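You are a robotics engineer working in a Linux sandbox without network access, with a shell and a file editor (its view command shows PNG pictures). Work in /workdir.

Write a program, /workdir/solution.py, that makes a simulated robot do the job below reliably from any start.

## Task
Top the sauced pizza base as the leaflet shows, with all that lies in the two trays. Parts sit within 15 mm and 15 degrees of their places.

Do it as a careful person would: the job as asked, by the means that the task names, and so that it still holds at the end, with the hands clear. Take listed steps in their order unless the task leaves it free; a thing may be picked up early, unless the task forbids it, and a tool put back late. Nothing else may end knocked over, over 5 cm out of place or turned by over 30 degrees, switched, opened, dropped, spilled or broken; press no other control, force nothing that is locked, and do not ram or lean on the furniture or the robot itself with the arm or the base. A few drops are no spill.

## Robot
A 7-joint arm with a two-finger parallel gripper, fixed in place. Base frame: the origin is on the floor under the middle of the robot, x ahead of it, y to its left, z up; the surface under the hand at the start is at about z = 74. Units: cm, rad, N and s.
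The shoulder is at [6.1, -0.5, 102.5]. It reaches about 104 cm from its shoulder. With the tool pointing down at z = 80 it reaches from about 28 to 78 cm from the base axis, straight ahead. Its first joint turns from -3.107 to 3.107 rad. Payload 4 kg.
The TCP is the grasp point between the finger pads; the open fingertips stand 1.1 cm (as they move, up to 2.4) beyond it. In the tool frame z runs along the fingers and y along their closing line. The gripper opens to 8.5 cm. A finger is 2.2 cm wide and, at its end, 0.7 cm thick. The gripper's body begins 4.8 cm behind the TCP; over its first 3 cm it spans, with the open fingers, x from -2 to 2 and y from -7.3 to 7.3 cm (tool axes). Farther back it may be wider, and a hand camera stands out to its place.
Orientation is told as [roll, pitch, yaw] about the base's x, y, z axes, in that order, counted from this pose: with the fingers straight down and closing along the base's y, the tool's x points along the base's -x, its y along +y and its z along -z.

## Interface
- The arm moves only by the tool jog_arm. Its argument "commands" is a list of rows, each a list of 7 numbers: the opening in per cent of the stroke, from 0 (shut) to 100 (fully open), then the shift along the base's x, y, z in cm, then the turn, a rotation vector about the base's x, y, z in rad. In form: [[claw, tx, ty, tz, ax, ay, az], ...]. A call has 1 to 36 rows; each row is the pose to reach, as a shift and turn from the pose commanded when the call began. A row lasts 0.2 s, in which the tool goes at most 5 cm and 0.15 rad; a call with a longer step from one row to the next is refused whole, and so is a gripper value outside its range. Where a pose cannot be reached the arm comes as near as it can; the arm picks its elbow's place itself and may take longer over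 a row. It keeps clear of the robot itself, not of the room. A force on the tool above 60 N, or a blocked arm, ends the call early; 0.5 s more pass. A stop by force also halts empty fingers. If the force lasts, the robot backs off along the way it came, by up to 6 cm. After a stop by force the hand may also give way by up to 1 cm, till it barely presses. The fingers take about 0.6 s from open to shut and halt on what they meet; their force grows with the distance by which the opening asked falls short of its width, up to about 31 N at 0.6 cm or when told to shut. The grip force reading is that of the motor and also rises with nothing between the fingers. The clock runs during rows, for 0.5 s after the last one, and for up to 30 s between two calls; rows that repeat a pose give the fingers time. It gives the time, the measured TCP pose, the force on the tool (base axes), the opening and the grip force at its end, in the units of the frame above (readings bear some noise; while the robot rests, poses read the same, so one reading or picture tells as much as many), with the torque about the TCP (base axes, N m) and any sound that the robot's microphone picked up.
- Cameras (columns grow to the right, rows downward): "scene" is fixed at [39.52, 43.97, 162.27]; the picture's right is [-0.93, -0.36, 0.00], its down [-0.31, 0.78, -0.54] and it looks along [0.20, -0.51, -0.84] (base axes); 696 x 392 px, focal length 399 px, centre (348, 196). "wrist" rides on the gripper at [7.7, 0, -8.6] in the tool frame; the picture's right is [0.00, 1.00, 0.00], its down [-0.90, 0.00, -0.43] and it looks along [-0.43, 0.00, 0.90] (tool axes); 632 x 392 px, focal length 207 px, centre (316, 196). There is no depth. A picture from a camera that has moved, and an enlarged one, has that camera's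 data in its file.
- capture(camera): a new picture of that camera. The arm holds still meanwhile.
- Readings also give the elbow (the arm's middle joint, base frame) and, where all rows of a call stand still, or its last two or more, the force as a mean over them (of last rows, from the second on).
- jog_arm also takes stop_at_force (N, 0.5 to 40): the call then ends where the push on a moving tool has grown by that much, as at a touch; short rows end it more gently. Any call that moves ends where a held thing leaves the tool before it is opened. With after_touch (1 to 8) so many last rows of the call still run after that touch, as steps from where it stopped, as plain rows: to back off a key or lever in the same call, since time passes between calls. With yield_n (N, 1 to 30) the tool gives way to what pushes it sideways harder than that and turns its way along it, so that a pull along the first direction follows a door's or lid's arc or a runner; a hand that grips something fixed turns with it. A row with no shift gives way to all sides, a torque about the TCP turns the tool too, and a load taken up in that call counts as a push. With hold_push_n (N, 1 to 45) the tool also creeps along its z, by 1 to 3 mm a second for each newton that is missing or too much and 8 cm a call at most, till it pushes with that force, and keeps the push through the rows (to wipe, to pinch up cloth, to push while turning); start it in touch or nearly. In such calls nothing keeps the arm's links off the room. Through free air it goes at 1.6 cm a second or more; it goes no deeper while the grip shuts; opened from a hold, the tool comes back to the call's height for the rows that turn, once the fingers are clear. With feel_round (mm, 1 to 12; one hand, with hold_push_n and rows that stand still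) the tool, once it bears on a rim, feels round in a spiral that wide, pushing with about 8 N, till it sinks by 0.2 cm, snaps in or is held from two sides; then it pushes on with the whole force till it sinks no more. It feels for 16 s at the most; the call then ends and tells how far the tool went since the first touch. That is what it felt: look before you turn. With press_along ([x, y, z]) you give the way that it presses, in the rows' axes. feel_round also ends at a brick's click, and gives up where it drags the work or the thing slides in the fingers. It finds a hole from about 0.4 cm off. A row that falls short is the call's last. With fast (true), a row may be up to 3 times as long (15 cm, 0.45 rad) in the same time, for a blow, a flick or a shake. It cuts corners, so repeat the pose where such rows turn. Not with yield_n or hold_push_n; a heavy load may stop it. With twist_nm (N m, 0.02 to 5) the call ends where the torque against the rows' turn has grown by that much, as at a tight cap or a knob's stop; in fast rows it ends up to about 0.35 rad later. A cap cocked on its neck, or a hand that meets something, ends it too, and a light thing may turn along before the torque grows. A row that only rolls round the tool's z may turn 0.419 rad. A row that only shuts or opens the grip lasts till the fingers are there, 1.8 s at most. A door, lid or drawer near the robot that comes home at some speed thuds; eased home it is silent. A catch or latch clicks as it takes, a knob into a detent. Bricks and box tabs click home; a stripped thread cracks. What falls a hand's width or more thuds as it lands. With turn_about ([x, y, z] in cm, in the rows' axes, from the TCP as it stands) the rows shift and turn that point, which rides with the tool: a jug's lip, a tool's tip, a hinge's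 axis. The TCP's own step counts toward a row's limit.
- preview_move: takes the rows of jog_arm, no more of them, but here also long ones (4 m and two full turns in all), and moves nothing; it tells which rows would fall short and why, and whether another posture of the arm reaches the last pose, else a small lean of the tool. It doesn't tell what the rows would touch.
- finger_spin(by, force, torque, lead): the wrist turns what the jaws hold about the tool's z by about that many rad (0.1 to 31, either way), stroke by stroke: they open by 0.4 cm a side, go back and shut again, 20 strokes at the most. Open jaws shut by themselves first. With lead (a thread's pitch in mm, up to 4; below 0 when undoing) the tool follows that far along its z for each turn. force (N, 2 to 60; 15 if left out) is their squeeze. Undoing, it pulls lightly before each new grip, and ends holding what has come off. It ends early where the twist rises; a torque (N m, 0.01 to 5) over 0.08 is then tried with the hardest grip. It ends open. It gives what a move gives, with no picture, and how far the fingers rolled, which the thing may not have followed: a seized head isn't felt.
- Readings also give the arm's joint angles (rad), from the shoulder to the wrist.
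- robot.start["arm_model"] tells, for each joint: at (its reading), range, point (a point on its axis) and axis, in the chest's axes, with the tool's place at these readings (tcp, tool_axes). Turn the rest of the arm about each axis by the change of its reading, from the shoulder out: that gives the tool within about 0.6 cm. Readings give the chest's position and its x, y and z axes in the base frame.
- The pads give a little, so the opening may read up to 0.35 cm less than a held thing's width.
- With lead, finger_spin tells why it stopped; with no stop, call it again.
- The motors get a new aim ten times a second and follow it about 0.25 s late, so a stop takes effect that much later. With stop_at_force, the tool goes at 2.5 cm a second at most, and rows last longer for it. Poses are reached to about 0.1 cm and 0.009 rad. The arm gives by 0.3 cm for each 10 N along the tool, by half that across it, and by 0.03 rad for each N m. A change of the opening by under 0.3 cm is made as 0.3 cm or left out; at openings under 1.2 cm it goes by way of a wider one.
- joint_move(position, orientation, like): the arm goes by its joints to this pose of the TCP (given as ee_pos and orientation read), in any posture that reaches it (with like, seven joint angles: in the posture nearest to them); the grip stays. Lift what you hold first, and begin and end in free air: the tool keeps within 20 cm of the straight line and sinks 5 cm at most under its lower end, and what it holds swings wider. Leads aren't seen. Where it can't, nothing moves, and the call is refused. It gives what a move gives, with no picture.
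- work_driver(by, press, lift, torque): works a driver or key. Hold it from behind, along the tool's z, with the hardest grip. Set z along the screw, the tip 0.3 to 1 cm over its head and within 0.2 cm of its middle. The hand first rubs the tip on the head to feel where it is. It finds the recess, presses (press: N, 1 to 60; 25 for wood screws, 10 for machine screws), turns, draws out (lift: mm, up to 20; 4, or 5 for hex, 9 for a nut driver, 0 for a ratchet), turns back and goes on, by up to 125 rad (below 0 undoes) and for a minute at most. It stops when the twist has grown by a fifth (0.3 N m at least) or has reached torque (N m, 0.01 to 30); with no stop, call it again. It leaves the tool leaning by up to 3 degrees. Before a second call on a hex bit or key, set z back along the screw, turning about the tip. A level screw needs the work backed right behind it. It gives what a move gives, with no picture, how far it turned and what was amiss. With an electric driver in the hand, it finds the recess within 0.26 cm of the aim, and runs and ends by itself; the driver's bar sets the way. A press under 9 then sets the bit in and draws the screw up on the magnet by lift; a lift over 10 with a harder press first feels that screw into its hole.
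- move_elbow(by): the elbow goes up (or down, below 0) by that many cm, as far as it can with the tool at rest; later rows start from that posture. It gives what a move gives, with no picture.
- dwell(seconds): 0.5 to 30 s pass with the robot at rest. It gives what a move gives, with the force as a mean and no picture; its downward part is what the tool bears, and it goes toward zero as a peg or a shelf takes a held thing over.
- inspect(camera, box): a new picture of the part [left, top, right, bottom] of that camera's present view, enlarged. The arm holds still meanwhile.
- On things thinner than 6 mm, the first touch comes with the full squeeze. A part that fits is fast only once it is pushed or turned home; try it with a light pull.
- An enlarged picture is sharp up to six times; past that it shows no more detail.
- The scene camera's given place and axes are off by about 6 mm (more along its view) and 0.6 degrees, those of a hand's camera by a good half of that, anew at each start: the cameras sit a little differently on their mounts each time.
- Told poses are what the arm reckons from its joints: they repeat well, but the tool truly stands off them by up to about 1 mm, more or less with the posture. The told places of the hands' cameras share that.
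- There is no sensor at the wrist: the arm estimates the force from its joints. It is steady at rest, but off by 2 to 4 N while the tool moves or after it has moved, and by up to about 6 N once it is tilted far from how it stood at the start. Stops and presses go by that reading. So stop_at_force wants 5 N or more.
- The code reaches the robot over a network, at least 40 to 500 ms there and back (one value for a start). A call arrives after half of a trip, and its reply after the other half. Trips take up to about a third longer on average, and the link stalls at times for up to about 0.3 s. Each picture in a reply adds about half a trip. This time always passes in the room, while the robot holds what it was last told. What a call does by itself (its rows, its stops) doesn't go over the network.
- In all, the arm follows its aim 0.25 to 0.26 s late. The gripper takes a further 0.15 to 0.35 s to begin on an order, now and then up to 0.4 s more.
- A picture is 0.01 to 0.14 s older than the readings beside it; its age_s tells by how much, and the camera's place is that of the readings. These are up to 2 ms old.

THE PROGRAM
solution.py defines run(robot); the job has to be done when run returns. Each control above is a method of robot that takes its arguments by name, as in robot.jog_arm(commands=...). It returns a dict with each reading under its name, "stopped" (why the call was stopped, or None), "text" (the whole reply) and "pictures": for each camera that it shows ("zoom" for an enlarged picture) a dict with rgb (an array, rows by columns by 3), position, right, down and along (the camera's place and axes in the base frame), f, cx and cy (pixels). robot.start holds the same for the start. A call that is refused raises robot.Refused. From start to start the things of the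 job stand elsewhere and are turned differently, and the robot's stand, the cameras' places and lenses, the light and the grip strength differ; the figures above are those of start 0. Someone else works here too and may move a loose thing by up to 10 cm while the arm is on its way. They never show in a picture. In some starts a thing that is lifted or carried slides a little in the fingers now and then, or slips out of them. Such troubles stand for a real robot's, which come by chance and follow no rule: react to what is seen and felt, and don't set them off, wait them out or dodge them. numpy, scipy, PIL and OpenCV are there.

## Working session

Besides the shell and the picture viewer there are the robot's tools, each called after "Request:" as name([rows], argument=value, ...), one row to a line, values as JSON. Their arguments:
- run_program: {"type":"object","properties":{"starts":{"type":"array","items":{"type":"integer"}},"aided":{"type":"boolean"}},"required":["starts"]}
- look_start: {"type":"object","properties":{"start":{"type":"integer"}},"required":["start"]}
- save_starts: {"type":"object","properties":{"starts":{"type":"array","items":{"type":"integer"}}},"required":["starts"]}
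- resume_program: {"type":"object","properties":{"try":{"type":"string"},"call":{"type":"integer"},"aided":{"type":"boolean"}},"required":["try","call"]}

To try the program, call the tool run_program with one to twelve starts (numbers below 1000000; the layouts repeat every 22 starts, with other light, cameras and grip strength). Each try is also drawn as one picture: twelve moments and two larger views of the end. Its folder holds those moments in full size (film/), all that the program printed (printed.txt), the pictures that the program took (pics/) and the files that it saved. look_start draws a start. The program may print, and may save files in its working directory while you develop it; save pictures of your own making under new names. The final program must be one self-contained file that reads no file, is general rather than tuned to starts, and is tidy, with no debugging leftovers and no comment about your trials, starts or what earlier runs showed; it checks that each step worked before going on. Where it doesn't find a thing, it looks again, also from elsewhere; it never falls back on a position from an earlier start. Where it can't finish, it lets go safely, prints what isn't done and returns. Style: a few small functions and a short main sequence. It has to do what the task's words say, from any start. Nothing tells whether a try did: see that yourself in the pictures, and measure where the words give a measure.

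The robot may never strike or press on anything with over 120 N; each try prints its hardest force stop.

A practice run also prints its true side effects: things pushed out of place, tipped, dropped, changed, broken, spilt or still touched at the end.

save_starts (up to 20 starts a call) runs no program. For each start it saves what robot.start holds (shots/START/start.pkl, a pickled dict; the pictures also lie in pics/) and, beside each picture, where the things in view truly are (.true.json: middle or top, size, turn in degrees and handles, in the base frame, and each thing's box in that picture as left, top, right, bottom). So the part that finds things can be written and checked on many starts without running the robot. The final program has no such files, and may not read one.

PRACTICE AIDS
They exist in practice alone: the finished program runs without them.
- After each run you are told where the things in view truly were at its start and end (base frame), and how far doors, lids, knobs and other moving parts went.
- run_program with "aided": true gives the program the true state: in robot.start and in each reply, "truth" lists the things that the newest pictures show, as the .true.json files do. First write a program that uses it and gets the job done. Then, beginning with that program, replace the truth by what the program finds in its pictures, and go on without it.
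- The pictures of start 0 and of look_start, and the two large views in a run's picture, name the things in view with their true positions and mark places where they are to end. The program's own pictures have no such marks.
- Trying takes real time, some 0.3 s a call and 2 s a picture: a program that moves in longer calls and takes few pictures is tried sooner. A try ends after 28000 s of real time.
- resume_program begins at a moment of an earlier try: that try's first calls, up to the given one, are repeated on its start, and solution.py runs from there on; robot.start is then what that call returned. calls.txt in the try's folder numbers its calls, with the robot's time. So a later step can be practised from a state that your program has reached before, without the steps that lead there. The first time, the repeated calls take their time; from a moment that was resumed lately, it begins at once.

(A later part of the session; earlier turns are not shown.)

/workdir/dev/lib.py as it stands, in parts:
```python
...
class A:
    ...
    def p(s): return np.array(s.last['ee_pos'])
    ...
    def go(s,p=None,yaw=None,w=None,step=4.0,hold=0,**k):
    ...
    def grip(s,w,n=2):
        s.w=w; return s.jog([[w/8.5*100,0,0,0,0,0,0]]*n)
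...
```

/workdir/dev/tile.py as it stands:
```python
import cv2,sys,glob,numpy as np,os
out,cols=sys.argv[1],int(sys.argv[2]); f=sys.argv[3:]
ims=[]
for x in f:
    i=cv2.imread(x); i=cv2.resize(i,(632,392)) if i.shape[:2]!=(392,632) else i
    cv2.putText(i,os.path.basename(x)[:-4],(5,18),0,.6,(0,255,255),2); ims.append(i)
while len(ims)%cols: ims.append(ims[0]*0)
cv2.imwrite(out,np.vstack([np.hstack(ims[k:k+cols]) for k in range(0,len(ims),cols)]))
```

Request:
run_program(starts=[2])

```text
start 2: the program ran to its end; ended at 7 s after 6 calls; force stops 0; side effects: none; picture: runs/009_start2/film.png
truly, at the start (base frame, cm): thick tomato slice middle [49.6, 18.2, 76.3], turned -90.0 degrees; thick tomato slice middle [49.6, 26.8, 76.3], turned -67.0 degrees; thick tomato slice middle [58.0, 18.2, 76.3], turned -44.0 degrees; thick tomato slice middle [58.0, 26.8, 76.3], turned -21.0 degrees; thick tomato slice middle [66.4, 18.2, 76.3], turned 2.0 degrees; mozzarella slice middle [50.0, -24.1, 76.4], turned -90.0 degrees; mozzarella slice middle [50.0, -30.5, 76.4], turned -90.0 degrees; mozzarella slice middle [50.0, -36.9, 76.4], turned -90.0 degrees; mozzarella slice middle [58.0, -24.1, 76.4], turned -90.0 degrees; mozzarella slice middle [58.0, -30.5, 76.4], turned -90.0 degrees; sausage ball middle [58.0, -36.9, 77.1], turned -90.0 degrees; sausage ball middle [66.0, -24.1, 77.1], turned -20.0 degrees; sausage ball middle [66.0, -30.5, 77.1], turned 50.0 degrees; sausage ball middle [66.0, -36.9, 77.1], turned 120.0 degrees; olive half middle [66.4, 26.8, 76.4], turned -90.0 degrees; sauced pizza base middle [58.0, -4.0, 76.5], turned -90.0 degrees
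truly, at the end (base frame, cm): thick tomato slice middle [49.6, 18.2, 76.3], turned -90.0 degrees; thick tomato slice middle [49.6, 26.8, 76.3], turned -67.0 degrees; thick tomato slice middle [58.0, 18.2, 76.3], turned -44.0 degrees; thick tomato slice middle [58.0, 26.8, 76.3], turned -21.0 degrees; thick tomato slice middle [66.4, 18.2, 76.3], turned 2.0 degrees; mozzarella slice middle [50.0, -24.1, 76.4], turned -90.0 degrees; mozzarella slice middle [50.0, -30.5, 76.4], turned -90.0 degrees; mozzarella slice middle [50.0, -36.9, 76.4], turned -90.0 degrees; mozzarella slice middle [58.0, -24.1, 76.4], turned -90.0 degrees; mozzarella slice middle [58.0, -30.5, 76.4], turned -90.0 degrees; sausage ball middle [58.0, -36.9, 77.1], turned -90.0 degrees; sausage ball middle [66.0, -24.1, 77.1], turned -20.0 degrees; sausage ball middle [66.0, -30.5, 77.1], turned 50.0 degrees; sausage ball middle [66.0, -36.9, 77.1], turned 120.0 degrees; olive half middle [66.4, 26.8, 76.4], turned -90.0 degrees; sauced pizza base middle [58.0, -4.0, 76.5], turned -90.0 degrees
['stopped', 'text', 'taken', 'pictures'] taken
['stopped', 'text', 'every row is in reach', 'pictures'] every row is in reach
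['stopped', 'text', 'would fall short', 'pictures'] would fall short: row 1 (row 1: joint 1, 6 at its end (1 is at the shoulder); short by 24.6 cm and 0.0 rad; no clear posture reaches the last pose from here)
['stopped', 'text', '1.96 times; it has an f, cx and cy of its own', 'pictures'] 1.96 times; it has an f, cx and cy of its own
['stopped', 'text', 'time_s', 'ee_pos', 'orientation', 'force', 'wrist_torque', 'gripper_width', 'grasp_force', 'joint angles', 'elbow', 'out of reach, approached as far as the arm can', 'chest position', 'chest axes', 'pictures'] 1.613, -0.147]
elbow: [21.09, -5.29, 141.41]
out of reach, approached as far as the arm can: row 1
chest position: [-0.01, -0.0, 102.49]
chest axes: [[1.0, 0.0, 0.0], [0.0, 1.0, 0.0], [0.0, 0.0, 1.0]]
```

```bash
cd /workdir; cat dev/lib.py > dev/gripstat.py; cat >> dev/gripstat.py <<'E'
def near(a,name,p):
    r=a.r.capture(camera='wrist')
    T=r['truth']; T=T['things'] if isinstance(T,dict) else T
    c=[t for t in T if t['name'].find(name)>=0]
    return sorted(c,key=lambda t:np.linalg.norm(np.array(t['centre'][:2])-p[:2]))
def tip(w): return np.interp(w,[0,2,3,4,5,6,7,8.5],[2.4,2.41,2.35,2.23,2.07,1.86,1.6,1.08])
def run(robot):
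    a=A(robot); out=open('stat.txt','w')
    for name,d,up,asks in PLAN:
      a.last=robot.joint_move(position=[52,5,112],orientation=[0,0,3.14159],like=[0,.5,0,1.5,0,1.2,0])
      M=[t for t in near(a,name,np.array([6,0])) if np.hypot(t['centre'][0]-6,t['centre'][1])<71.5]
      for t,w in zip(M,asks):
        c=np.array(t['centre'])
        a.go([c[0],c[1],84],np.pi,w=d+1.2); a.go([c[0],c[1],c[2]+4],np.pi)
        c=np.array(near(a,name,c)[0]['centre']);  a.go([c[0],c[1],c[2]+4],np.pi)
        if abs(c[1]-t['centre'][1])>.3: a.go([c[0],c[1],84],np.pi); continue
        a.go([c[0],c[1],75.8+up+tip(w)],np.pi,step=1)
        o=[]
        for k in range(N):
            t0=a.last['time_s']; a.grip(w,1)
            l=a.last; r=robot.dwell(seconds=0.5)
            o.append('%.2f/%.1f%s>%.2f/%.1f'%(l['gripper_width'],l['grasp_force'],'L' if l['stopped'] else '',r['gripper_width'],r['grasp_force']))
            a.grip(d+1.2,1)
            if r['grasp_force']<.35 and name!='tom' : break
        print(name,w,' '.join(o),file=out)
        a.go([c[0],c[1],84],np.pi)
    out.close()
N=8
PLAN=[('mozz',3.6,.2,(3.0,3.1,3.2,3.1,3.2)),('saus',3.0,.6,(2.55,2.65,2.45,2.65)),('tom',5.1,.15,(4.65,4.75,4.85,4.65,4.75)),('oli',2.1,.2,(1.8,))]
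E
cp dev/gripstat.py solution.py
```

```text
(no output)
```

Request:
run_program(starts=[0,2,8], aided=true)

```text
start 0: the program ran to its end; ended at 571 s after 352 calls; force stops 0; side effects: pz curd broken; pz curd broken; picture: runs/010_start0/film.png
truly, at the start (base frame, cm): thick tomato slice middle [54.6, 18.2, 76.3], turned -90.0 degrees; thick tomato slice middle [54.6, 26.8, 76.3], turned -67.0 degrees; thick tomato slice middle [63.0, 18.2, 76.3], turned -44.0 degrees; thick tomato slice middle [63.0, 26.8, 76.3], turned -21.0 degrees; thick tomato slice middle [71.4, 18.2, 76.3], turned 2.0 degrees; mozzarella slice middle [55.0, -24.1, 76.4], turned -90.0 degrees; mozzarella slice middle [55.0, -30.5, 76.4], turned -90.0 degrees; mozzarella slice middle [55.0, -36.9, 76.4], turned -90.0 degrees; mozzarella slice middle [63.0, -24.1, 76.4], turned -90.0 degrees; mozzarella slice middle [63.0, -30.5, 76.4], turned -90.0 degrees; sausage ball middle [63.0, -36.9, 77.1], turned -90.0 degrees; sausage ball middle [71.0, -24.1, 77.1], turned -20.0 degrees; sausage ball middle [71.0, -30.5, 77.1], turned 50.0 degrees; sausage ball middle [71.0, -36.9, 77.1], turned 120.0 degrees; olive half middle [71.4, 26.8, 76.4], turned -90.0 degrees; sauced pizza base middle [63.0, -4.0, 76.5], turned -90.0 degrees
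truly, at the end (base frame, cm): thick tomato slice middle [54.7, 18.3, 76.3], turned -90.0 degrees; thick tomato slice middle [54.6, 26.9, 76.3], turned -66.0 degrees; thick tomato slice middle [63.2, 18.3, 76.3], turned -45.0 degrees; thick tomato slice middle [63.0, 26.9, 76.3], turned -22.0 degrees; thick tomato slice middle [71.4, 18.3, 76.3], turned 2.0 degrees; mozzarella slice middle [58.0, -26.6, 76.4], turned -90.0 degrees; mozzarella slice middle [55.0, -30.4, 76.4], turned -90.0 degrees; mozzarella slice middle [55.0, -36.8, 76.4], turned -90.0 degrees; mozzarella slice middle [63.0, -24.0, 76.4], turned -90.0 degrees; mozzarella slice middle [63.0, -30.5, 76.4], turned -90.0 degrees; sausage ball middle [63.0, -36.8, 77.1], turned -90.0 degrees; sausage ball middle [71.0, -24.1, 77.1], turned -19.0 degrees; sausage ball middle [71.0, -30.5, 77.1], turned 50.0 degrees; sausage ball middle [71.0, -36.9, 77.1], turned 120.0 degrees; olive half middle [71.4, 26.9, 76.4], turned -90.0 degrees; topping tray middle [63.0, 22.5, 76.0], turned -90.0 degrees

start 2: the program ran to its end; ended at 523 s after 458 calls; force stops 0; side effects: none; picture: runs/010_start2/film.png
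truly, at the start (base frame, cm): thick tomato slice middle [49.6, 18.2, 76.3], turned -90.0 degrees; thick tomato slice middle [49.6, 26.8, 76.3], turned -67.0 degrees; thick tomato slice middle [58.0, 18.2, 76.3], turned -44.0 degrees; thick tomato slice middle [58.0, 26.8, 76.3], turned -21.0 degrees; thick tomato slice middle [66.4, 18.2, 76.3], turned 2.0 degrees; mozzarella slice middle [50.0, -24.1, 76.4], turned -90.0 degrees; mozzarella slice middle [50.0, -30.5, 76.4], turned -90.0 degrees; mozzarella slice middle [50.0, -36.9, 76.4], turned -90.0 degrees; mozzarella slice middle [58.0, -24.1, 76.4], turned -90.0 degrees; mozzarella slice middle [58.0, -30.5, 76.4], turned -90.0 degrees; sausage ball middle [58.0, -36.9, 77.1], turned -90.0 degrees; sausage ball middle [66.0, -24.1, 77.1], turned -20.0 degrees; sausage ball middle [66.0, -30.5, 77.1], turned 50.0 degrees; sausage ball middle [66.0, -36.9, 77.1], turned 120.0 degrees; olive half middle [66.4, 26.8, 76.4], turned -90.0 degrees; sauced pizza base middle [58.0, -4.0, 76.5], turned -90.0 degrees
truly, at the end (base frame, cm): thick tomato slice middle [49.6, 18.2, 76.3], turned -90.0 degrees; thick tomato slice middle [49.6, 26.8, 76.3], turned -66.0 degrees; thick tomato slice middle [58.1, 18.2, 76.3], turned -45.0 degrees; thick tomato slice middle [58.0, 26.8, 76.3], turned -22.0 degrees; thick tomato slice middle [66.5, 18.2, 76.3], turned 3.0 degrees; mozzarella slice middle [50.0, -24.1, 76.4], turned -90.0 degrees; mozzarella slice middle [50.1, -30.6, 76.4], turned -90.0 degrees; mozzarella slice middle [50.0, -37.0, 76.4], turned -90.0 degrees; mozzarella slice middle [58.0, -24.2, 76.4], turned -90.0 degrees; mozzarella slice middle [58.0, -30.5, 76.4], turned -90.0 degrees; sausage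 ball middle [58.0, -36.9, 77.1], turned -90.0 degrees; sausage ball middle [66.1, -24.1, 77.1], turned -18.0 degrees; sausage ball middle [66.0, -30.5, 77.1], turned 51.0 degrees; sausage ball middle [66.0, -36.9, 77.1], turned 122.0 degrees; olive half middle [66.4, 26.9, 76.4], turned -90.0 degrees; topping tray middle [58.0, 22.5, 76.0], turned -90.0 degrees

start 8: the program ran to its end; ended at 450 s after 382 calls; force stops 0; side effects: pz curd broken; pz meat broken; pz meat broken; pz olive broken; picture: runs/010_start8/film.png
truly, at the start (base frame, cm): thick tomato slice middle [49.6, 23.2, 76.3], turned -90.0 degrees; thick tomato slice middle [49.6, 31.8, 76.3], turned -67.0 degrees; thick tomato slice middle [58.0, 23.2, 76.3], turned -44.0 degrees; thick tomato slice middle [58.0, 31.8, 76.3], turned -21.0 degrees; thick tomato slice middle [66.4, 23.2, 76.3], turned 2.0 degrees; mozzarella slice middle [50.0, -19.1, 76.4], turned -90.0 degrees; mozzarella slice middle [50.0, -25.5, 76.4], turned -90.0 degrees; mozzarella slice middle [50.0, -31.9, 76.4], turned -90.0 degrees; mozzarella slice middle [58.0, -19.1, 76.4], turned -90.0 degrees; mozzarella slice middle [58.0, -25.5, 76.4], turned -90.0 degrees; sausage ball middle [58.0, -31.9, 77.1], turned -90.0 degrees; sausage ball middle [66.0, -19.1, 77.1], turned -20.0 degrees; sausage ball middle [66.0, -25.5, 77.1], turned 50.0 degrees; sausage ball middle [66.0, -31.9, 77.1], turned 120.0 degrees; olive half middle [66.4, 31.8, 76.4], turned -90.0 degrees; sauced pizza base middle [58.0, 1.0, 76.5], turned -90.0 degrees
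truly, at the end (base frame, cm): thick tomato slice middle [49.6, 23.1, 76.3], turned -90.0 degrees; thick tomato slice middle [49.7, 31.8, 76.3], turned -65.0 degrees; thick tomato slice middle [58.1, 23.2, 76.3], turned -45.0 degrees; thick tomato slice middle [58.0, 31.8, 76.3], turned -22.0 degrees; thick tomato slice middle [66.4, 23.2, 76.3], turned 2.0 degrees; mozzarella slice middle [50.1, -19.2, 76.4], turned -90.0 degrees; mozzarella slice middle [50.1, -25.5, 76.4], turned -90.0 degrees; mozzarella slice middle [50.1, -31.9, 76.4], turned -90.0 degrees; mozzarella slice middle [61.2, -22.0, 76.4], turned -92.0 degrees; mozzarella slice middle [58.1, -25.6, 76.4], turned -90.0 degrees; sausage ball middle [58.1, -32.1, 77.1], turned -90.0 degrees; sausage ball middle [66.1, -19.1, 77.1], turned -19.0 degrees; sausage ball middle [66.1, -25.5, 77.1], turned 52.0 degrees; sausage ball middle [66.0, -31.9, 77.1], turned 123.0 degrees; olive half middle [66.4, 31.8, 76.4], turned -90.0 degrees; topping tray middle [58.0, 27.5, 76.0], turned -90.0 degrees
```

```bash
cd /workdir; for s in 0 2 8; do echo == $s; cat runs/010_start$s/stat.txt; done
```

```text
== 0
mozz 3.1 3.32/7.5>3.32/7.7 3.32/7.0>3.32/7.0 3.28/11.5>3.32/7.1 3.32/7.5>3.32/7.5 3.32/7.4>3.32/7.7 3.32/6.7>3.32/6.6 3.32/8.6>3.32/7.8 3.28/11.2>3.32/7.3
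mozz 3.2 3.36/5.7>3.36/5.2 3.40/4.3>3.40/4.4 3.56/0.1>3.20/0.6 3.24/0.0>3.24/0.4 3.24/0.6>3.24/0.1
mozz 3.1 3.36/7.0>3.36/7.5 3.32/7.7>3.36/8.0 3.36/7.3>3.36/7.4 3.32/8.4>3.32/8.0 3.36/7.2>3.36/6.7 3.32/8.3>3.32/7.9 3.32/8.2>3.32/8.6 3.36/7.0>3.36/7.3
mozz 3.2 3.40/5.2>3.40/5.1 3.40/5.8>3.40/5.5 3.40/5.9>3.40/5.3 4.20/0.0>3.20/0.1
saus 2.55 2.80/7.1>2.80/6.6 2.80/7.0>2.80/6.9 2.80/7.4>2.80/7.1 2.76/7.5>2.76/7.3 2.80/7.4>2.80/7.3 2.76/8.2>2.76/7.4 2.76/8.1>2.76/8.4 2.76/7.6>2.76/7.6
saus 2.65 2.84/5.5>2.84/5.2 2.88/3.7>2.88/4.1 2.84/5.1>2.84/5.6 2.88/3.7>2.88/4.1 2.84/4.8>2.84/5.3 2.84/4.2>2.84/3.9 2.84/5.2>2.84/5.4 2.84/3.7>2.84/4.0
tom 4.65 4.72/1.0L>4.72/1.0 4.56/2.1>4.56/2.6 4.72/1.4>4.72/1.3 4.84/1.1L>4.72/0.0 4.68/0.8>4.72/1.1 4.64/1.5>4.64/1.6 4.68/1.7>4.72/1.7 4.60/1.4>4.64/2.3
tom 4.75 4.72/2.2>4.72/1.5 4.80/1.6>4.76/1.2 4.80/1.4>4.80/1.2 4.72/2.0>4.72/1.1 4.76/1.9>4.76/1.0 4.80/0.8>4.80/0.9 4.72/1.4>4.72/1.6 4.72/1.8>4.72/1.8
tom 4.85 5.00/0.0L>5.00/0.0 4.44/16.0>4.92/0.7 4.72/21.3>5.00/0.1 4.88/0.0L>4.92/1.2 4.88/1.5>4.88/1.0 4.92/1.8>4.92/0.8 4.28/11.5>4.92/0.7 4.88/0.0L>4.92/0.2
tom 4.65 4.64/2.5>4.64/1.4 4.64/1.5>4.64/2.0 4.20/15.0>4.76/0.9 4.72/1.7>4.72/1.2 4.64/1.8>4.60/1.6 4.56/3.8>4.56/2.4 4.72/2.1>4.68/1.7 4.64/1.8>4.68/1.7
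tom 4.75 4.80/0.6>4.80/1.5 4.72/1.3>4.72/1.2 4.80/0.6L>4.80/0.8 4.72/1.1>4.72/1.3 4.68/1.8>4.68/1.1 4.68/1.6>4.68/1.4 4.72/1.2>4.72/0.8 4.72/1.9>4.72/1.7
oli 1.8 1.96/4.5>1.96/4.2 2.00/1.2L>1.88/1.2 1.84/1.9>1.84/1.7 1.88/0.4>1.88/1.0 1.84/2.1>1.84/1.7 1.88/0.3>1.88/1.2 1.84/1.3>1.84/1.7 1.88/0.8>1.88/0.5
== 2
mozz 3.0 3.31/7.8>3.31/6.7 3.31/8.1>3.31/8.0 3.31/7.1>3.31/7.0 3.31/6.9>3.31/6.5 3.31/7.3>3.31/7.3 3.31/6.6>3.31/6.4 3.31/6.7>3.31/6.7 3.31/6.2>3.31/6.7
mozz 3.1 3.34/3.9>3.34/3.8 3.34/4.5>3.34/5.0 3.34/4.7>3.34/5.1 3.34/4.9>3.34/4.3 3.34/4.9>3.34/4.7 3.34/5.2>3.34/5.0 3.34/5.1>3.34/5.5 3.34/5.1>3.34/5.3
mozz 3.2 3.38/3.7>3.38/3.9 3.38/3.0>3.38/3.3 3.38/4.4>3.38/3.6 3.38/3.4>3.38/3.1 3.38/4.6>3.38/4.4 3.38/3.3>3.38/3.4 3.38/4.4>3.38/3.7 3.38/2.9>3.38/3.3
mozz 3.1 3.31/5.6>3.31/5.3 3.31/5.4>3.34/5.3 3.34/5.2>3.34/5.1 3.34/5.2>3.34/5.3 3.34/4.8>3.34/4.8 3.34/5.0>3.34/5.1 3.34/4.5>3.34/5.2 3.34/4.7>3.34/4.8
mozz 3.2 3.38/3.9>3.38/4.6 3.38/2.7>3.38/3.3 3.34/3.9>3.38/4.5 3.38/2.9>3.38/2.8 3.34/4.0>3.34/3.7 3.38/3.4>3.38/3.4 3.34/4.4>3.34/3.8 3.38/3.6>3.38/3.5
saus 2.55 2.81/5.2>2.81/4.7 2.81/4.8>2.81/5.5 2.81/5.3>2.81/4.5 2.81/5.1>2.81/5.5 2.81/5.3>2.81/5.0 2.81/4.6>2.81/5.3 2.81/5.0>2.81/5.0 2.81/4.6>2.81/5.3
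saus 2.65 2.85/3.4>2.85/3.6 2.89/3.3>2.89/2.8 2.85/3.8>2.85/4.1 2.89/3.1>2.89/3.3 2.85/5.5>2.62/21.2 2.74/1.5>2.77/1.5 2.74/1.3>2.74/1.8 2.77/1.5>2.77/1.3
saus 2.45 2.85/6.9>2.85/7.9 2.85/7.3>2.85/7.6 2.85/7.9>2.85/7.7 2.85/7.6>2.85/7.7 2.85/7.4>2.85/7.3 2.81/7.9>2.81/7.3 2.81/7.2>2.81/7.2 2.81/8.0>2.81/7.5
saus 2.65 2.93/3.5>2.89/2.5 2.89/4.2>2.89/4.2 2.93/4.1>2.93/3.2 2.89/4.5>2.89/4.2 2.93/3.3>2.93/2.8 2.89/4.1>2.89/4.2 2.93/3.6>2.93/3.1 2.89/4.2>2.89/4.1
tom 4.65 4.45/17.7>4.71/1.5 4.71/1.0L>4.67/1.5 4.71/1.1>4.10/10.5 4.67/1.3>4.67/0.6 4.71/1.1>4.71/0.9 4.67/1.8L>4.67/1.2 4.71/1.4>4.71/1.0 4.14/10.5>4.75/1.1
tom 4.75 4.79/1.9>4.75/0.7 4.83/1.3>4.83/0.9 4.79/1.4>4.75/1.7 4.83/1.2>4.83/0.8 4.75/2.0>4.75/1.4 4.79/0.9>4.83/1.2 4.75/0.9>4.75/0.7 4.83/1.5>4.83/1.2
tom 4.85 4.90/0.1L>4.98/0.8 4.90/0.9>4.90/1.7 4.29/9.5>4.83/0.7 4.90/1.9>4.90/1.4 4.86/0.0L>4.98/0.7 4.86/0.9>4.86/0.9 4.90/1.0>4.90/0.8 4.75/17.3>4.90/0.2
tom 4.65 4.71/1.8>4.71/1.4 4.52/1.8L>4.52/2.4 4.71/1.4>4.71/1.0 4.67/1.9>4.67/1.4 4.75/1.9>4.71/1.4 4.71/1.7>4.67/1.4 4.75/1.8>4.60/6.8 4.71/1.4>4.71/1.5
tom 4.75 4.60/19.0>4.83/1.8 4.79/0.3>4.75/0.8 4.79/1.3>4.79/0.6 4.64/11.8>4.79/1.3 4.79/0.6>4.79/0.6 4.67/1.2>4.67/2.0 4.79/1.2>4.79/0.6 4.22/10.7>4.79/0.6
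oli 1.8 1.98/4.2>1.98/4.3 2.01/2.9>2.01/2.6 1.98/4.4>1.98/4.1 1.98/3.4>2.01/3.0 1.98/4.8>1.98/4.1 1.98/2.8>2.01/3.1 1.98/4.2>1.98/4.2 1.98/2.9>2.01/2.2
== 8
mozz 3.0 3.28/11.7>3.28/12.1 3.28/10.5>3.28/10.5 3.28/9.9>3.28/10.3 3.28/10.2>3.28/10.1 3.28/10.1>3.28/10.0 3.28/10.0>3.28/10.1 3.28/10.4>3.28/10.2 3.28/10.2>3.28/10.3
mozz 3.1 3.35/7.5>3.35/7.0 3.31/9.4>3.31/8.6 3.31/14.4>3.31/8.9 3.31/9.7>3.31/9.3 3.31/8.8>3.31/9.1 3.35/8.5>3.35/8.7 3.31/8.5>3.31/8.4 3.31/9.4>3.31/9.7
mozz 3.2 4.21/1.3>3.24/1.4 3.24/0.7>3.24/0.9 3.24/0.6>3.24/0.5 3.28/0.5>3.28/0.4 3.20/1.5>3.24/1.4 3.24/0.8>3.24/0.1
mozz 3.2 3.31/3.4>3.31/3.1 3.31/3.5>3.31/3.0 3.31/3.6>3.31/2.9 3.31/3.5>3.31/3.5 3.31/3.4>3.31/3.3 3.31/3.1>3.31/3.2 3.31/3.1>3.31/3.7 3.31/3.3>3.31/4.0
saus 2.55 2.74/13.9>2.52/0.1
saus 2.65 2.84/4.2>2.84/4.2 2.84/4.2>2.84/3.8 2.84/4.4>2.84/3.3 2.66/26.0>2.66/0.0
saus 2.45 2.74/12.0>2.74/11.8 2.77/9.9>2.77/10.2 2.77/10.4>2.77/10.2 2.77/10.0>2.77/9.9 2.77/10.0>2.77/10.0 2.77/9.4>2.77/9.8 2.77/10.0>2.77/9.3 2.74/10.4>2.74/9.9
saus 2.65 2.84/4.3>2.84/4.6 2.88/4.7>2.88/4.3 2.81/5.6>2.81/5.8 2.84/4.8>2.84/4.4 2.84/4.4>2.84/4.1 2.81/5.5>2.81/5.8 2.84/4.6>2.84/4.5 2.84/4.0>2.84/3.8
tom 4.65 4.72/1.9>4.72/1.5 4.75/1.0L>4.75/1.5 4.68/1.5>4.72/2.2 4.64/1.4>4.64/1.7 4.68/1.3>4.68/1.1 4.64/1.5>4.64/1.9 4.68/1.3>4.68/1.4 4.64/1.5>4.64/1.8
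tom 4.75 4.75/2.4>4.75/1.4 4.93/0.0L>4.68/1.7 4.72/2.3>4.72/1.4 4.75/2.1>4.75/1.4 4.79/1.3>4.79/1.5 4.72/1.9>4.72/1.2 4.72/1.6>4.72/1.4 4.75/1.5>4.75/1.9
tom 4.85 4.93/1.2>4.93/1.0 4.72/1.6>4.72/1.2 5.00/0.1L>5.00/0.0 5.00/0.1L>5.00/9.8 4.93/0.9>4.93/1.0 4.72/1.6>4.72/1.6 5.00/0.1L>4.90/6.3 4.90/0.9>4.90/0.3
tom 4.65 4.61/2.1>4.64/2.4 4.75/2.2L>4.75/0.9 4.68/1.3>4.72/2.1 4.57/2.4>4.57/2.8 4.68/2.1>4.72/2.0 4.57/3.0>4.57/2.9 4.68/1.8>4.72/1.1 4.61/2.6>4.61/2.9
tom 4.75 4.72/1.2>4.72/0.7 4.75/1.3>4.75/0.9 4.79/0.8>4.79/1.4 4.72/1.5>4.72/1.9 4.75/1.2>4.75/1.3 4.75/1.2>4.79/1.1 4.79/1.0>4.79/0.5 4.72/1.5>4.72/2.0
oli 1.8 1.94/7.6>1.94/7.9 1.94/8.3>1.94/8.4 1.94/4.9>1.94/5.1 1.76/0.4>1.76/0.1
```

```bash
cd /workdir
python3 - <<'E'
import pickle,numpy as np,cv2
ims=[]
for s in (0,1,2):
    L=pickle.load(open(f'runs/006_start{s}/log.pkl','rb'))
    def g(tag,i): return [l for l in L if l['tag']==tag][i]['pic']['rgb'][:,:,::-1]
    ims.append(np.vstack([g('pizza',10),g('placed',4),g('carry',6),g('pre',-1 if s<2 else 8)]))
cv2.imwrite('dev/t.png',np.hstack(ims))
E
```

```text
(no output)
```

View /workdir/dev/t.png

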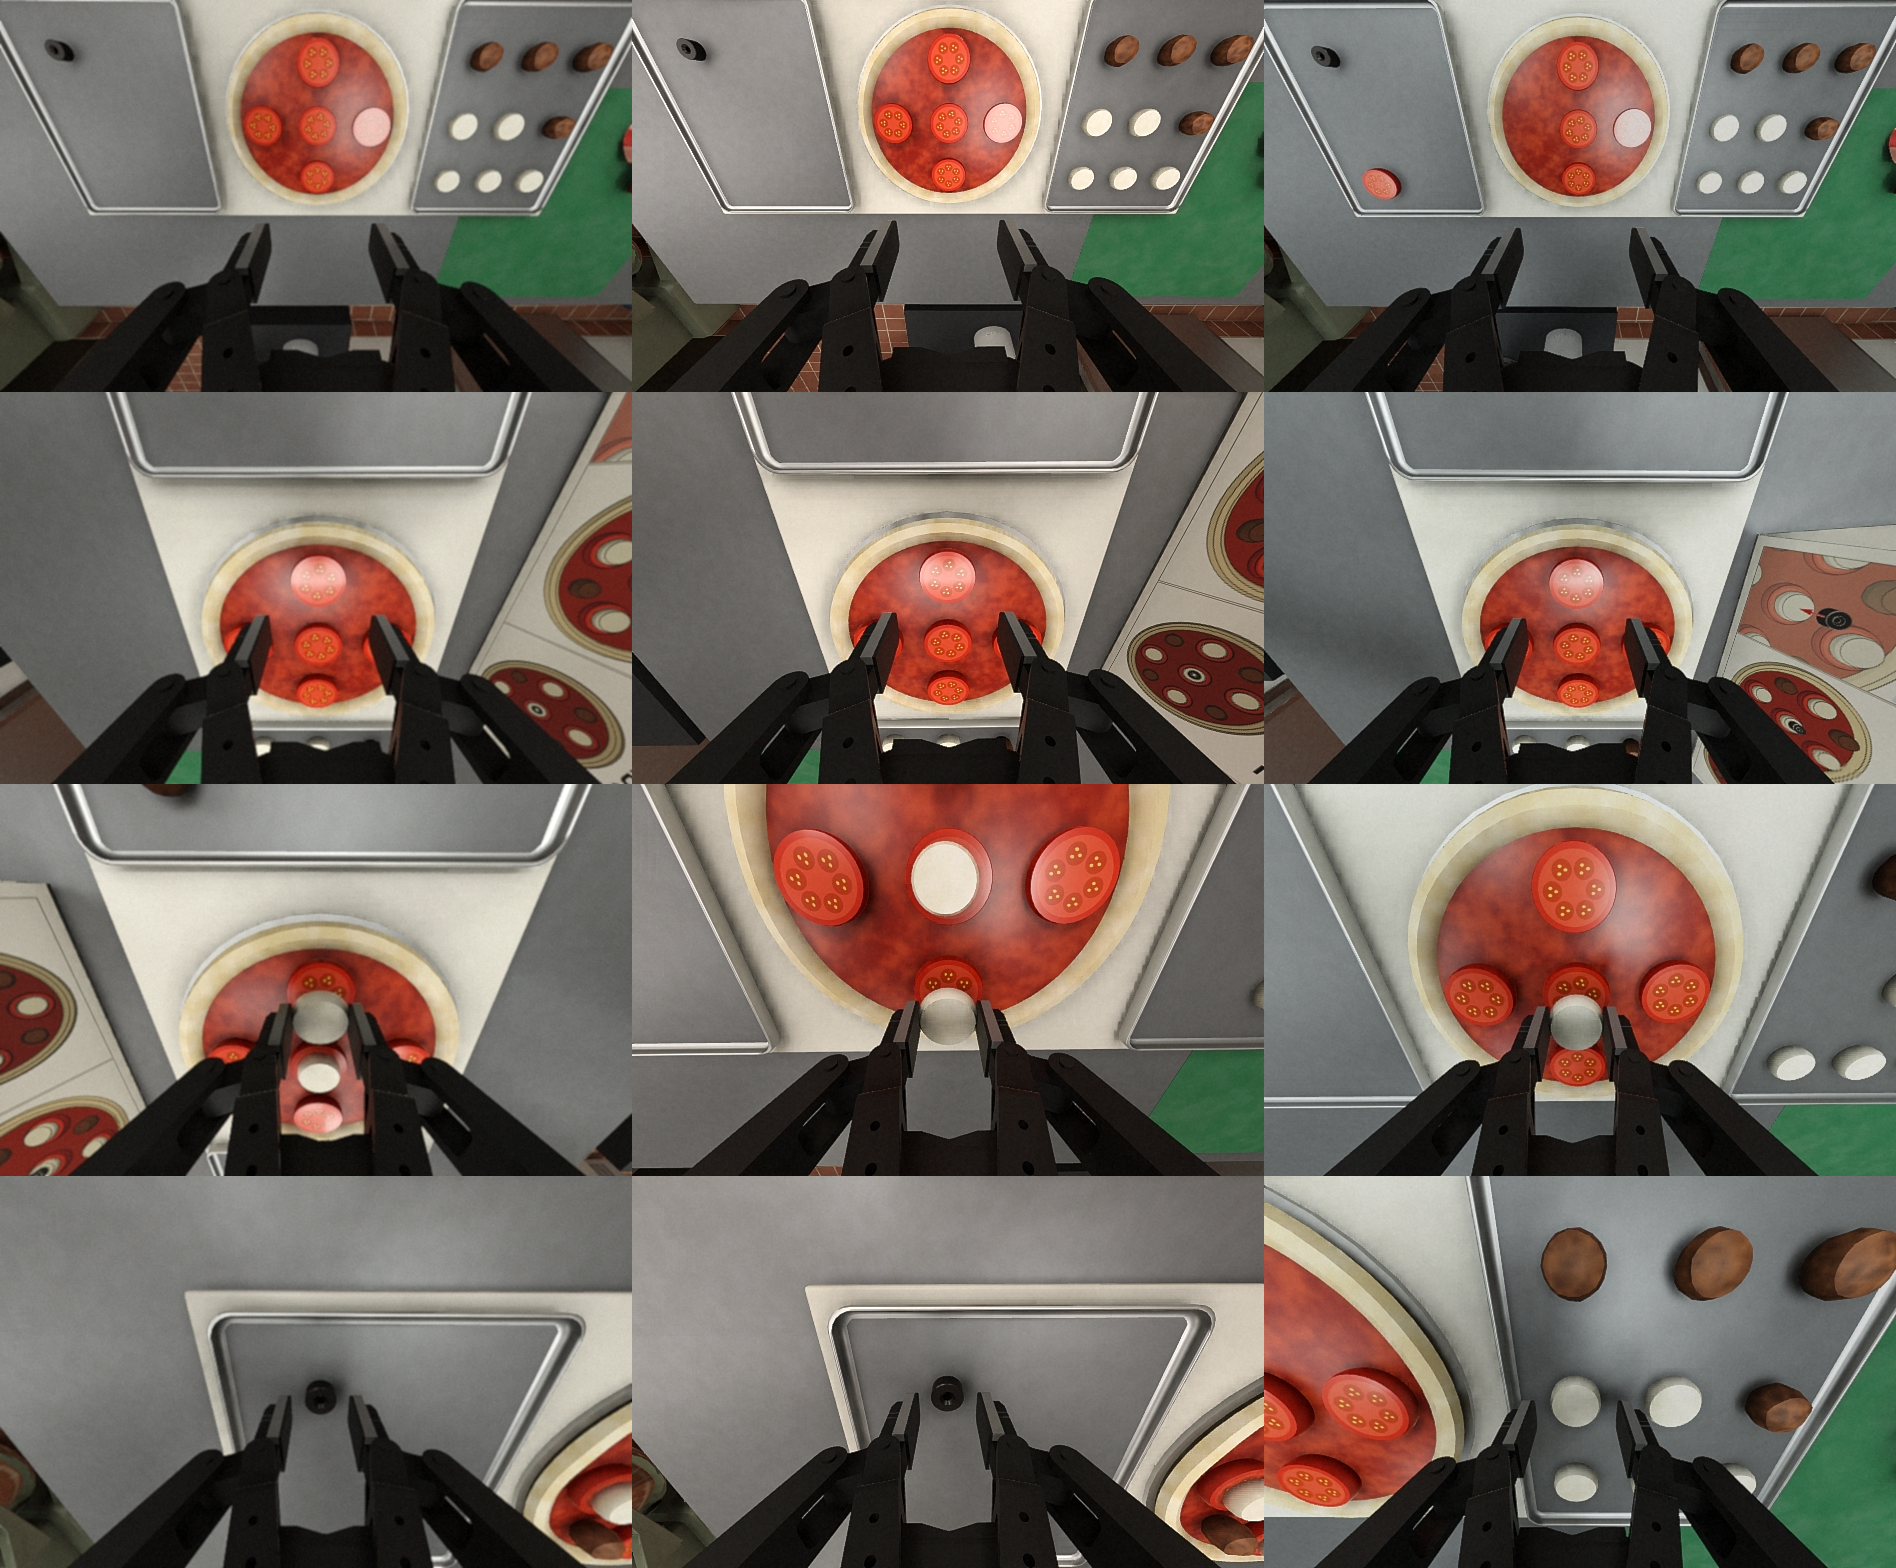

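```bash
cd /workdir; cat > dev/vis.py <<'E'
import numpy as np, cv2
PX=10
def project(pic,X):
    d=np.asarray(X,float)-pic['position']; depth=np.maximum(d@pic['along'],1e-3)
    return np.stack([pic['cx']+pic['f']*(d@pic['right'])/depth,pic['cy']+pic['f']*(d@pic['down'])/depth],-1)
def top_view(pic,centre,half,z):
    xs=centre[0]+np.arange(-half[0]*PX,half[0]*PX+1)/PX; ys=centre[1]+np.arange(-half[1]*PX,half[1]*PX+1)/PX
    X=np.stack(np.meshgrid(xs,ys,[z],indexing='ij'),-1)[:,:,0]
    uv=(project(pic,X)-.5).astype(np.float32)
    img=cv2.remap(pic['rgb'],uv[...,0],uv[...,1],cv2.INTER_LINEAR,borderMode=cv2.BORDER_REPLICATE)
    h,w=pic['rgb'].shape[:2]
    seen=(uv[...,0]>1)&(uv[...,0]<w-2)&(uv[...,1]>1)&(uv[...,1]<h-2)
    return img,X,seen,uv
def roundness(img,seen,radius,eps=2.0,wid=1.2,blur=1.0):
    f=cv2.GaussianBlur(np.sqrt(img.astype(np.float32))*16,(0,0),blur)
    g=(cv2.Sobel(f,cv2.CV_32F,1,0)+1j*cv2.Sobel(f,cv2.CV_32F,0,1))/8
    q=(g*g).sum(2)/((np.abs(g)**2).sum(2)+eps**2)*seen
    n=int(radius*PX+4); y,x=np.mgrid[-n:n+1,-n:n+1]
    ring=np.exp(-.5*((np.hypot(x,y)-radius*PX)/wid)**2); k=ring/ring.sum()*np.exp(2j*np.arctan2(y,x))
    return sum(cv2.filter2D(p(q).astype(np.float32),-1,p(k).astype(np.float32),borderType=cv2.BORDER_CONSTANT) for p in (np.real,np.imag))
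E
cat > dev/ev1.py <<'E'
import pickle,sys,numpy as np,cv2
sys.path.insert(0,'dev'); from vis import *
from collections import defaultdict
K={'tomato':(2.5,.5),'mozz':(1.75,.6),'saus':(1.5,.1),'olive':(1.05,.3),'base':(10.3,0)}
res=defaultdict(list)
for s in (0,1,2):
  L=pickle.load(open(f'runs/006_start{s}/log.pkl','rb'))
  for l in L[::2]:
    if l['tag'] in('carry','lift','lost'): continue
    pic=l['pic']
    for t in l['truth']:
      for k,(r,dz) in K.items():
        if k not in t['name']: continue
        c=np.array(t['centre']); c[2]+=dz
        uv=project(pic,c)
        if not(20<uv[0]<612 and 20<uv[1]<215): continue
        d=c-pic['position']; ang=np.degrees(np.arccos(-d[2]/np.linalg.norm(d)))
        if ang>45: continue
        if k=='tomato' and any('mozz' in u['name'] and np.linalg.norm(np.array(u['centre'][:2])-c[:2])<2 for u in l['truth']): continue
        H=int(r+3); img,X,seen,_=top_view(pic,c,(H,H),c[2])
        best=[]
        for rr in (.92,.96,1,1.04,1.08):
            S=roundness(img,seen,r*rr); m=np.hypot(*(X[...,:2]-c[:2]).transpose(2,0,1))<1
            i=np.unravel_index(np.argmax(S*m),S.shape); best.append((S[i],i))
        i=best[2][1]; ins=np.hypot(*(X[...,:2]-X[i][:2]).transpose(2,0,1))<r*.8
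        col=np.median(img[ins],0)
        res[k,c[2]-t['size'][2]/2-dz>76.2,'far' if pic['position'][2]>100 else 'near'].append([b[0] for b in best]+[*col,col[0]/col[1],col[1]/col[2],np.linalg.norm(X[i][:2]-c[:2])])
np.set_printoptions(precision=2,suppress=True,linewidth=200)
for k in sorted(res):
    a=np.array(res[k]); print(k,len(a),'score',np.median(a[:,:5],0),'min',a[:,2].min().round(2),'R',a[:,5].min(),a[:,5].max(),'R/G',a[:,8].min().round(2),a[:,8].max().round(2),'G/B',a[:,9].min().round(2),a[:,9].max().round(2),'err',np.median(a[:,10]).round(2),a[:,10].max().round(2))
E
python3 dev/ev1.py
```

```text
('base', np.False_, 'far') 54 score [0.37 0.51 0.8  0.9  0.73] min 0.65 R 154.0 198.0 R/G 1.96 2.62 G/B 1.17 1.46 err 0.41 0.67
('base', np.False_, 'near') 12 score [0.25 0.34 0.49 0.72 0.65] min 0.4 R 129.0 181.0 R/G 2.17 2.87 G/B 1.26 1.49 err 0.47 0.92
('mozz', np.False_, 'far') 134 score [0.94 0.96 0.95 0.93 0.9 ] min 0.79 R 201.0 255.0 R/G 1.0 1.05 G/B 1.0 1.1 err 0.51 0.71
('mozz', np.False_, 'near') 37 score [0.94 0.96 0.96 0.93 0.86] min 0.86 R 196.0 255.0 R/G 1.0 1.06 G/B 1.0 1.12 err 0.4 0.54
('mozz', np.True_, 'far') 113 score [0.93 0.97 0.98 0.98 0.97] min 0.78 R 77.0 255.0 R/G 0.99 1.08 G/B 1.0 1.12 err 0.4 0.71
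('mozz', np.True_, 'near') 29 score [0.92 0.94 0.95 0.94 0.92] min 0.86 R 50.0 252.0 R/G 1.0 1.19 G/B 1.04 1.2 err 0.4 0.5
('olive', np.False_, 'far') 2 score [0.78 0.77 0.76 0.75 0.75] min 0.72 R 57.0 71.0 R/G 1.0 1.08 G/B 1.04 1.08 err 0.74 0.98
('olive', np.False_, 'near') 12 score [0.78 0.8  0.81 0.83 0.86] min 0.76 R 31.0 65.0 R/G 1.02 1.16 G/B 1.04 1.15 err 0.42 0.64
('olive', np.True_, 'far') 2 score [0.96 0.97 0.97 0.96 0.94] min 0.97 R 63.0 66.0 R/G 1.05 1.11 G/B 1.09 1.1 err 0.36 0.41
('olive', np.True_, 'near') 2 score [0.9  0.9  0.89 0.89 0.88] min 0.88 R 30.0 33.0 R/G 1.15 1.18 G/B 1.13 1.17 err 0.35 0.4
('saus', np.False_, 'far') 92 score [0.83 0.8  0.77 0.75 0.74] min 0.61 R 114.0 152.0 R/G 1.44 1.62 G/B 1.41 1.53 err 0.76 0.99
('saus', np.False_, 'near') 47 score [0.83 0.85 0.83 0.83 0.84] min 0.54 R 82.0 140.0 R/G 1.43 1.68 G/B 1.39 1.55 err 0.51 0.98
('saus', np.True_, 'far') 45 score [0.73 0.73 0.73 0.74 0.69] min 0.65 R 104.0 143.0 R/G 1.45 1.66 G/B 1.41 1.56 err 0.32 0.6
('saus', np.True_, 'near') 12 score [0.71 0.71 0.67 0.65 0.66] min 0.57 R 96.0 131.5 R/G 1.49 1.64 G/B 1.43 1.56 err 0.52 0.82
('tomato', np.False_, 'far') 32 score [0.94 0.95 0.95 0.94 0.92] min 0.92 R 182.0 249.0 R/G 1.36 3.0 G/B 1.07 1.94 err 0.34 0.85
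('tomato', np.False_, 'near') 20 score [0.94 0.96 0.96 0.96 0.92] min 0.7 R 175.0 238.0 R/G 1.25 3.06 G/B 1.07 1.91 err 0.41 0.61
('tomato', np.True_, 'far') 111 score [0.93 0.92 0.89 0.82 0.74] min 0.8 R 180.0 254.0 R/G 1.06 2.96 G/B 1.02 1.94 err 0.4 0.61
('tomato', np.True_, 'near') 22 score [0.89 0.9  0.88 0.82 0.72] min 0.83 R 183.0 239.0 R/G 1.33 3.12 G/B 1.09 1.86 err 0.39 0.6
```

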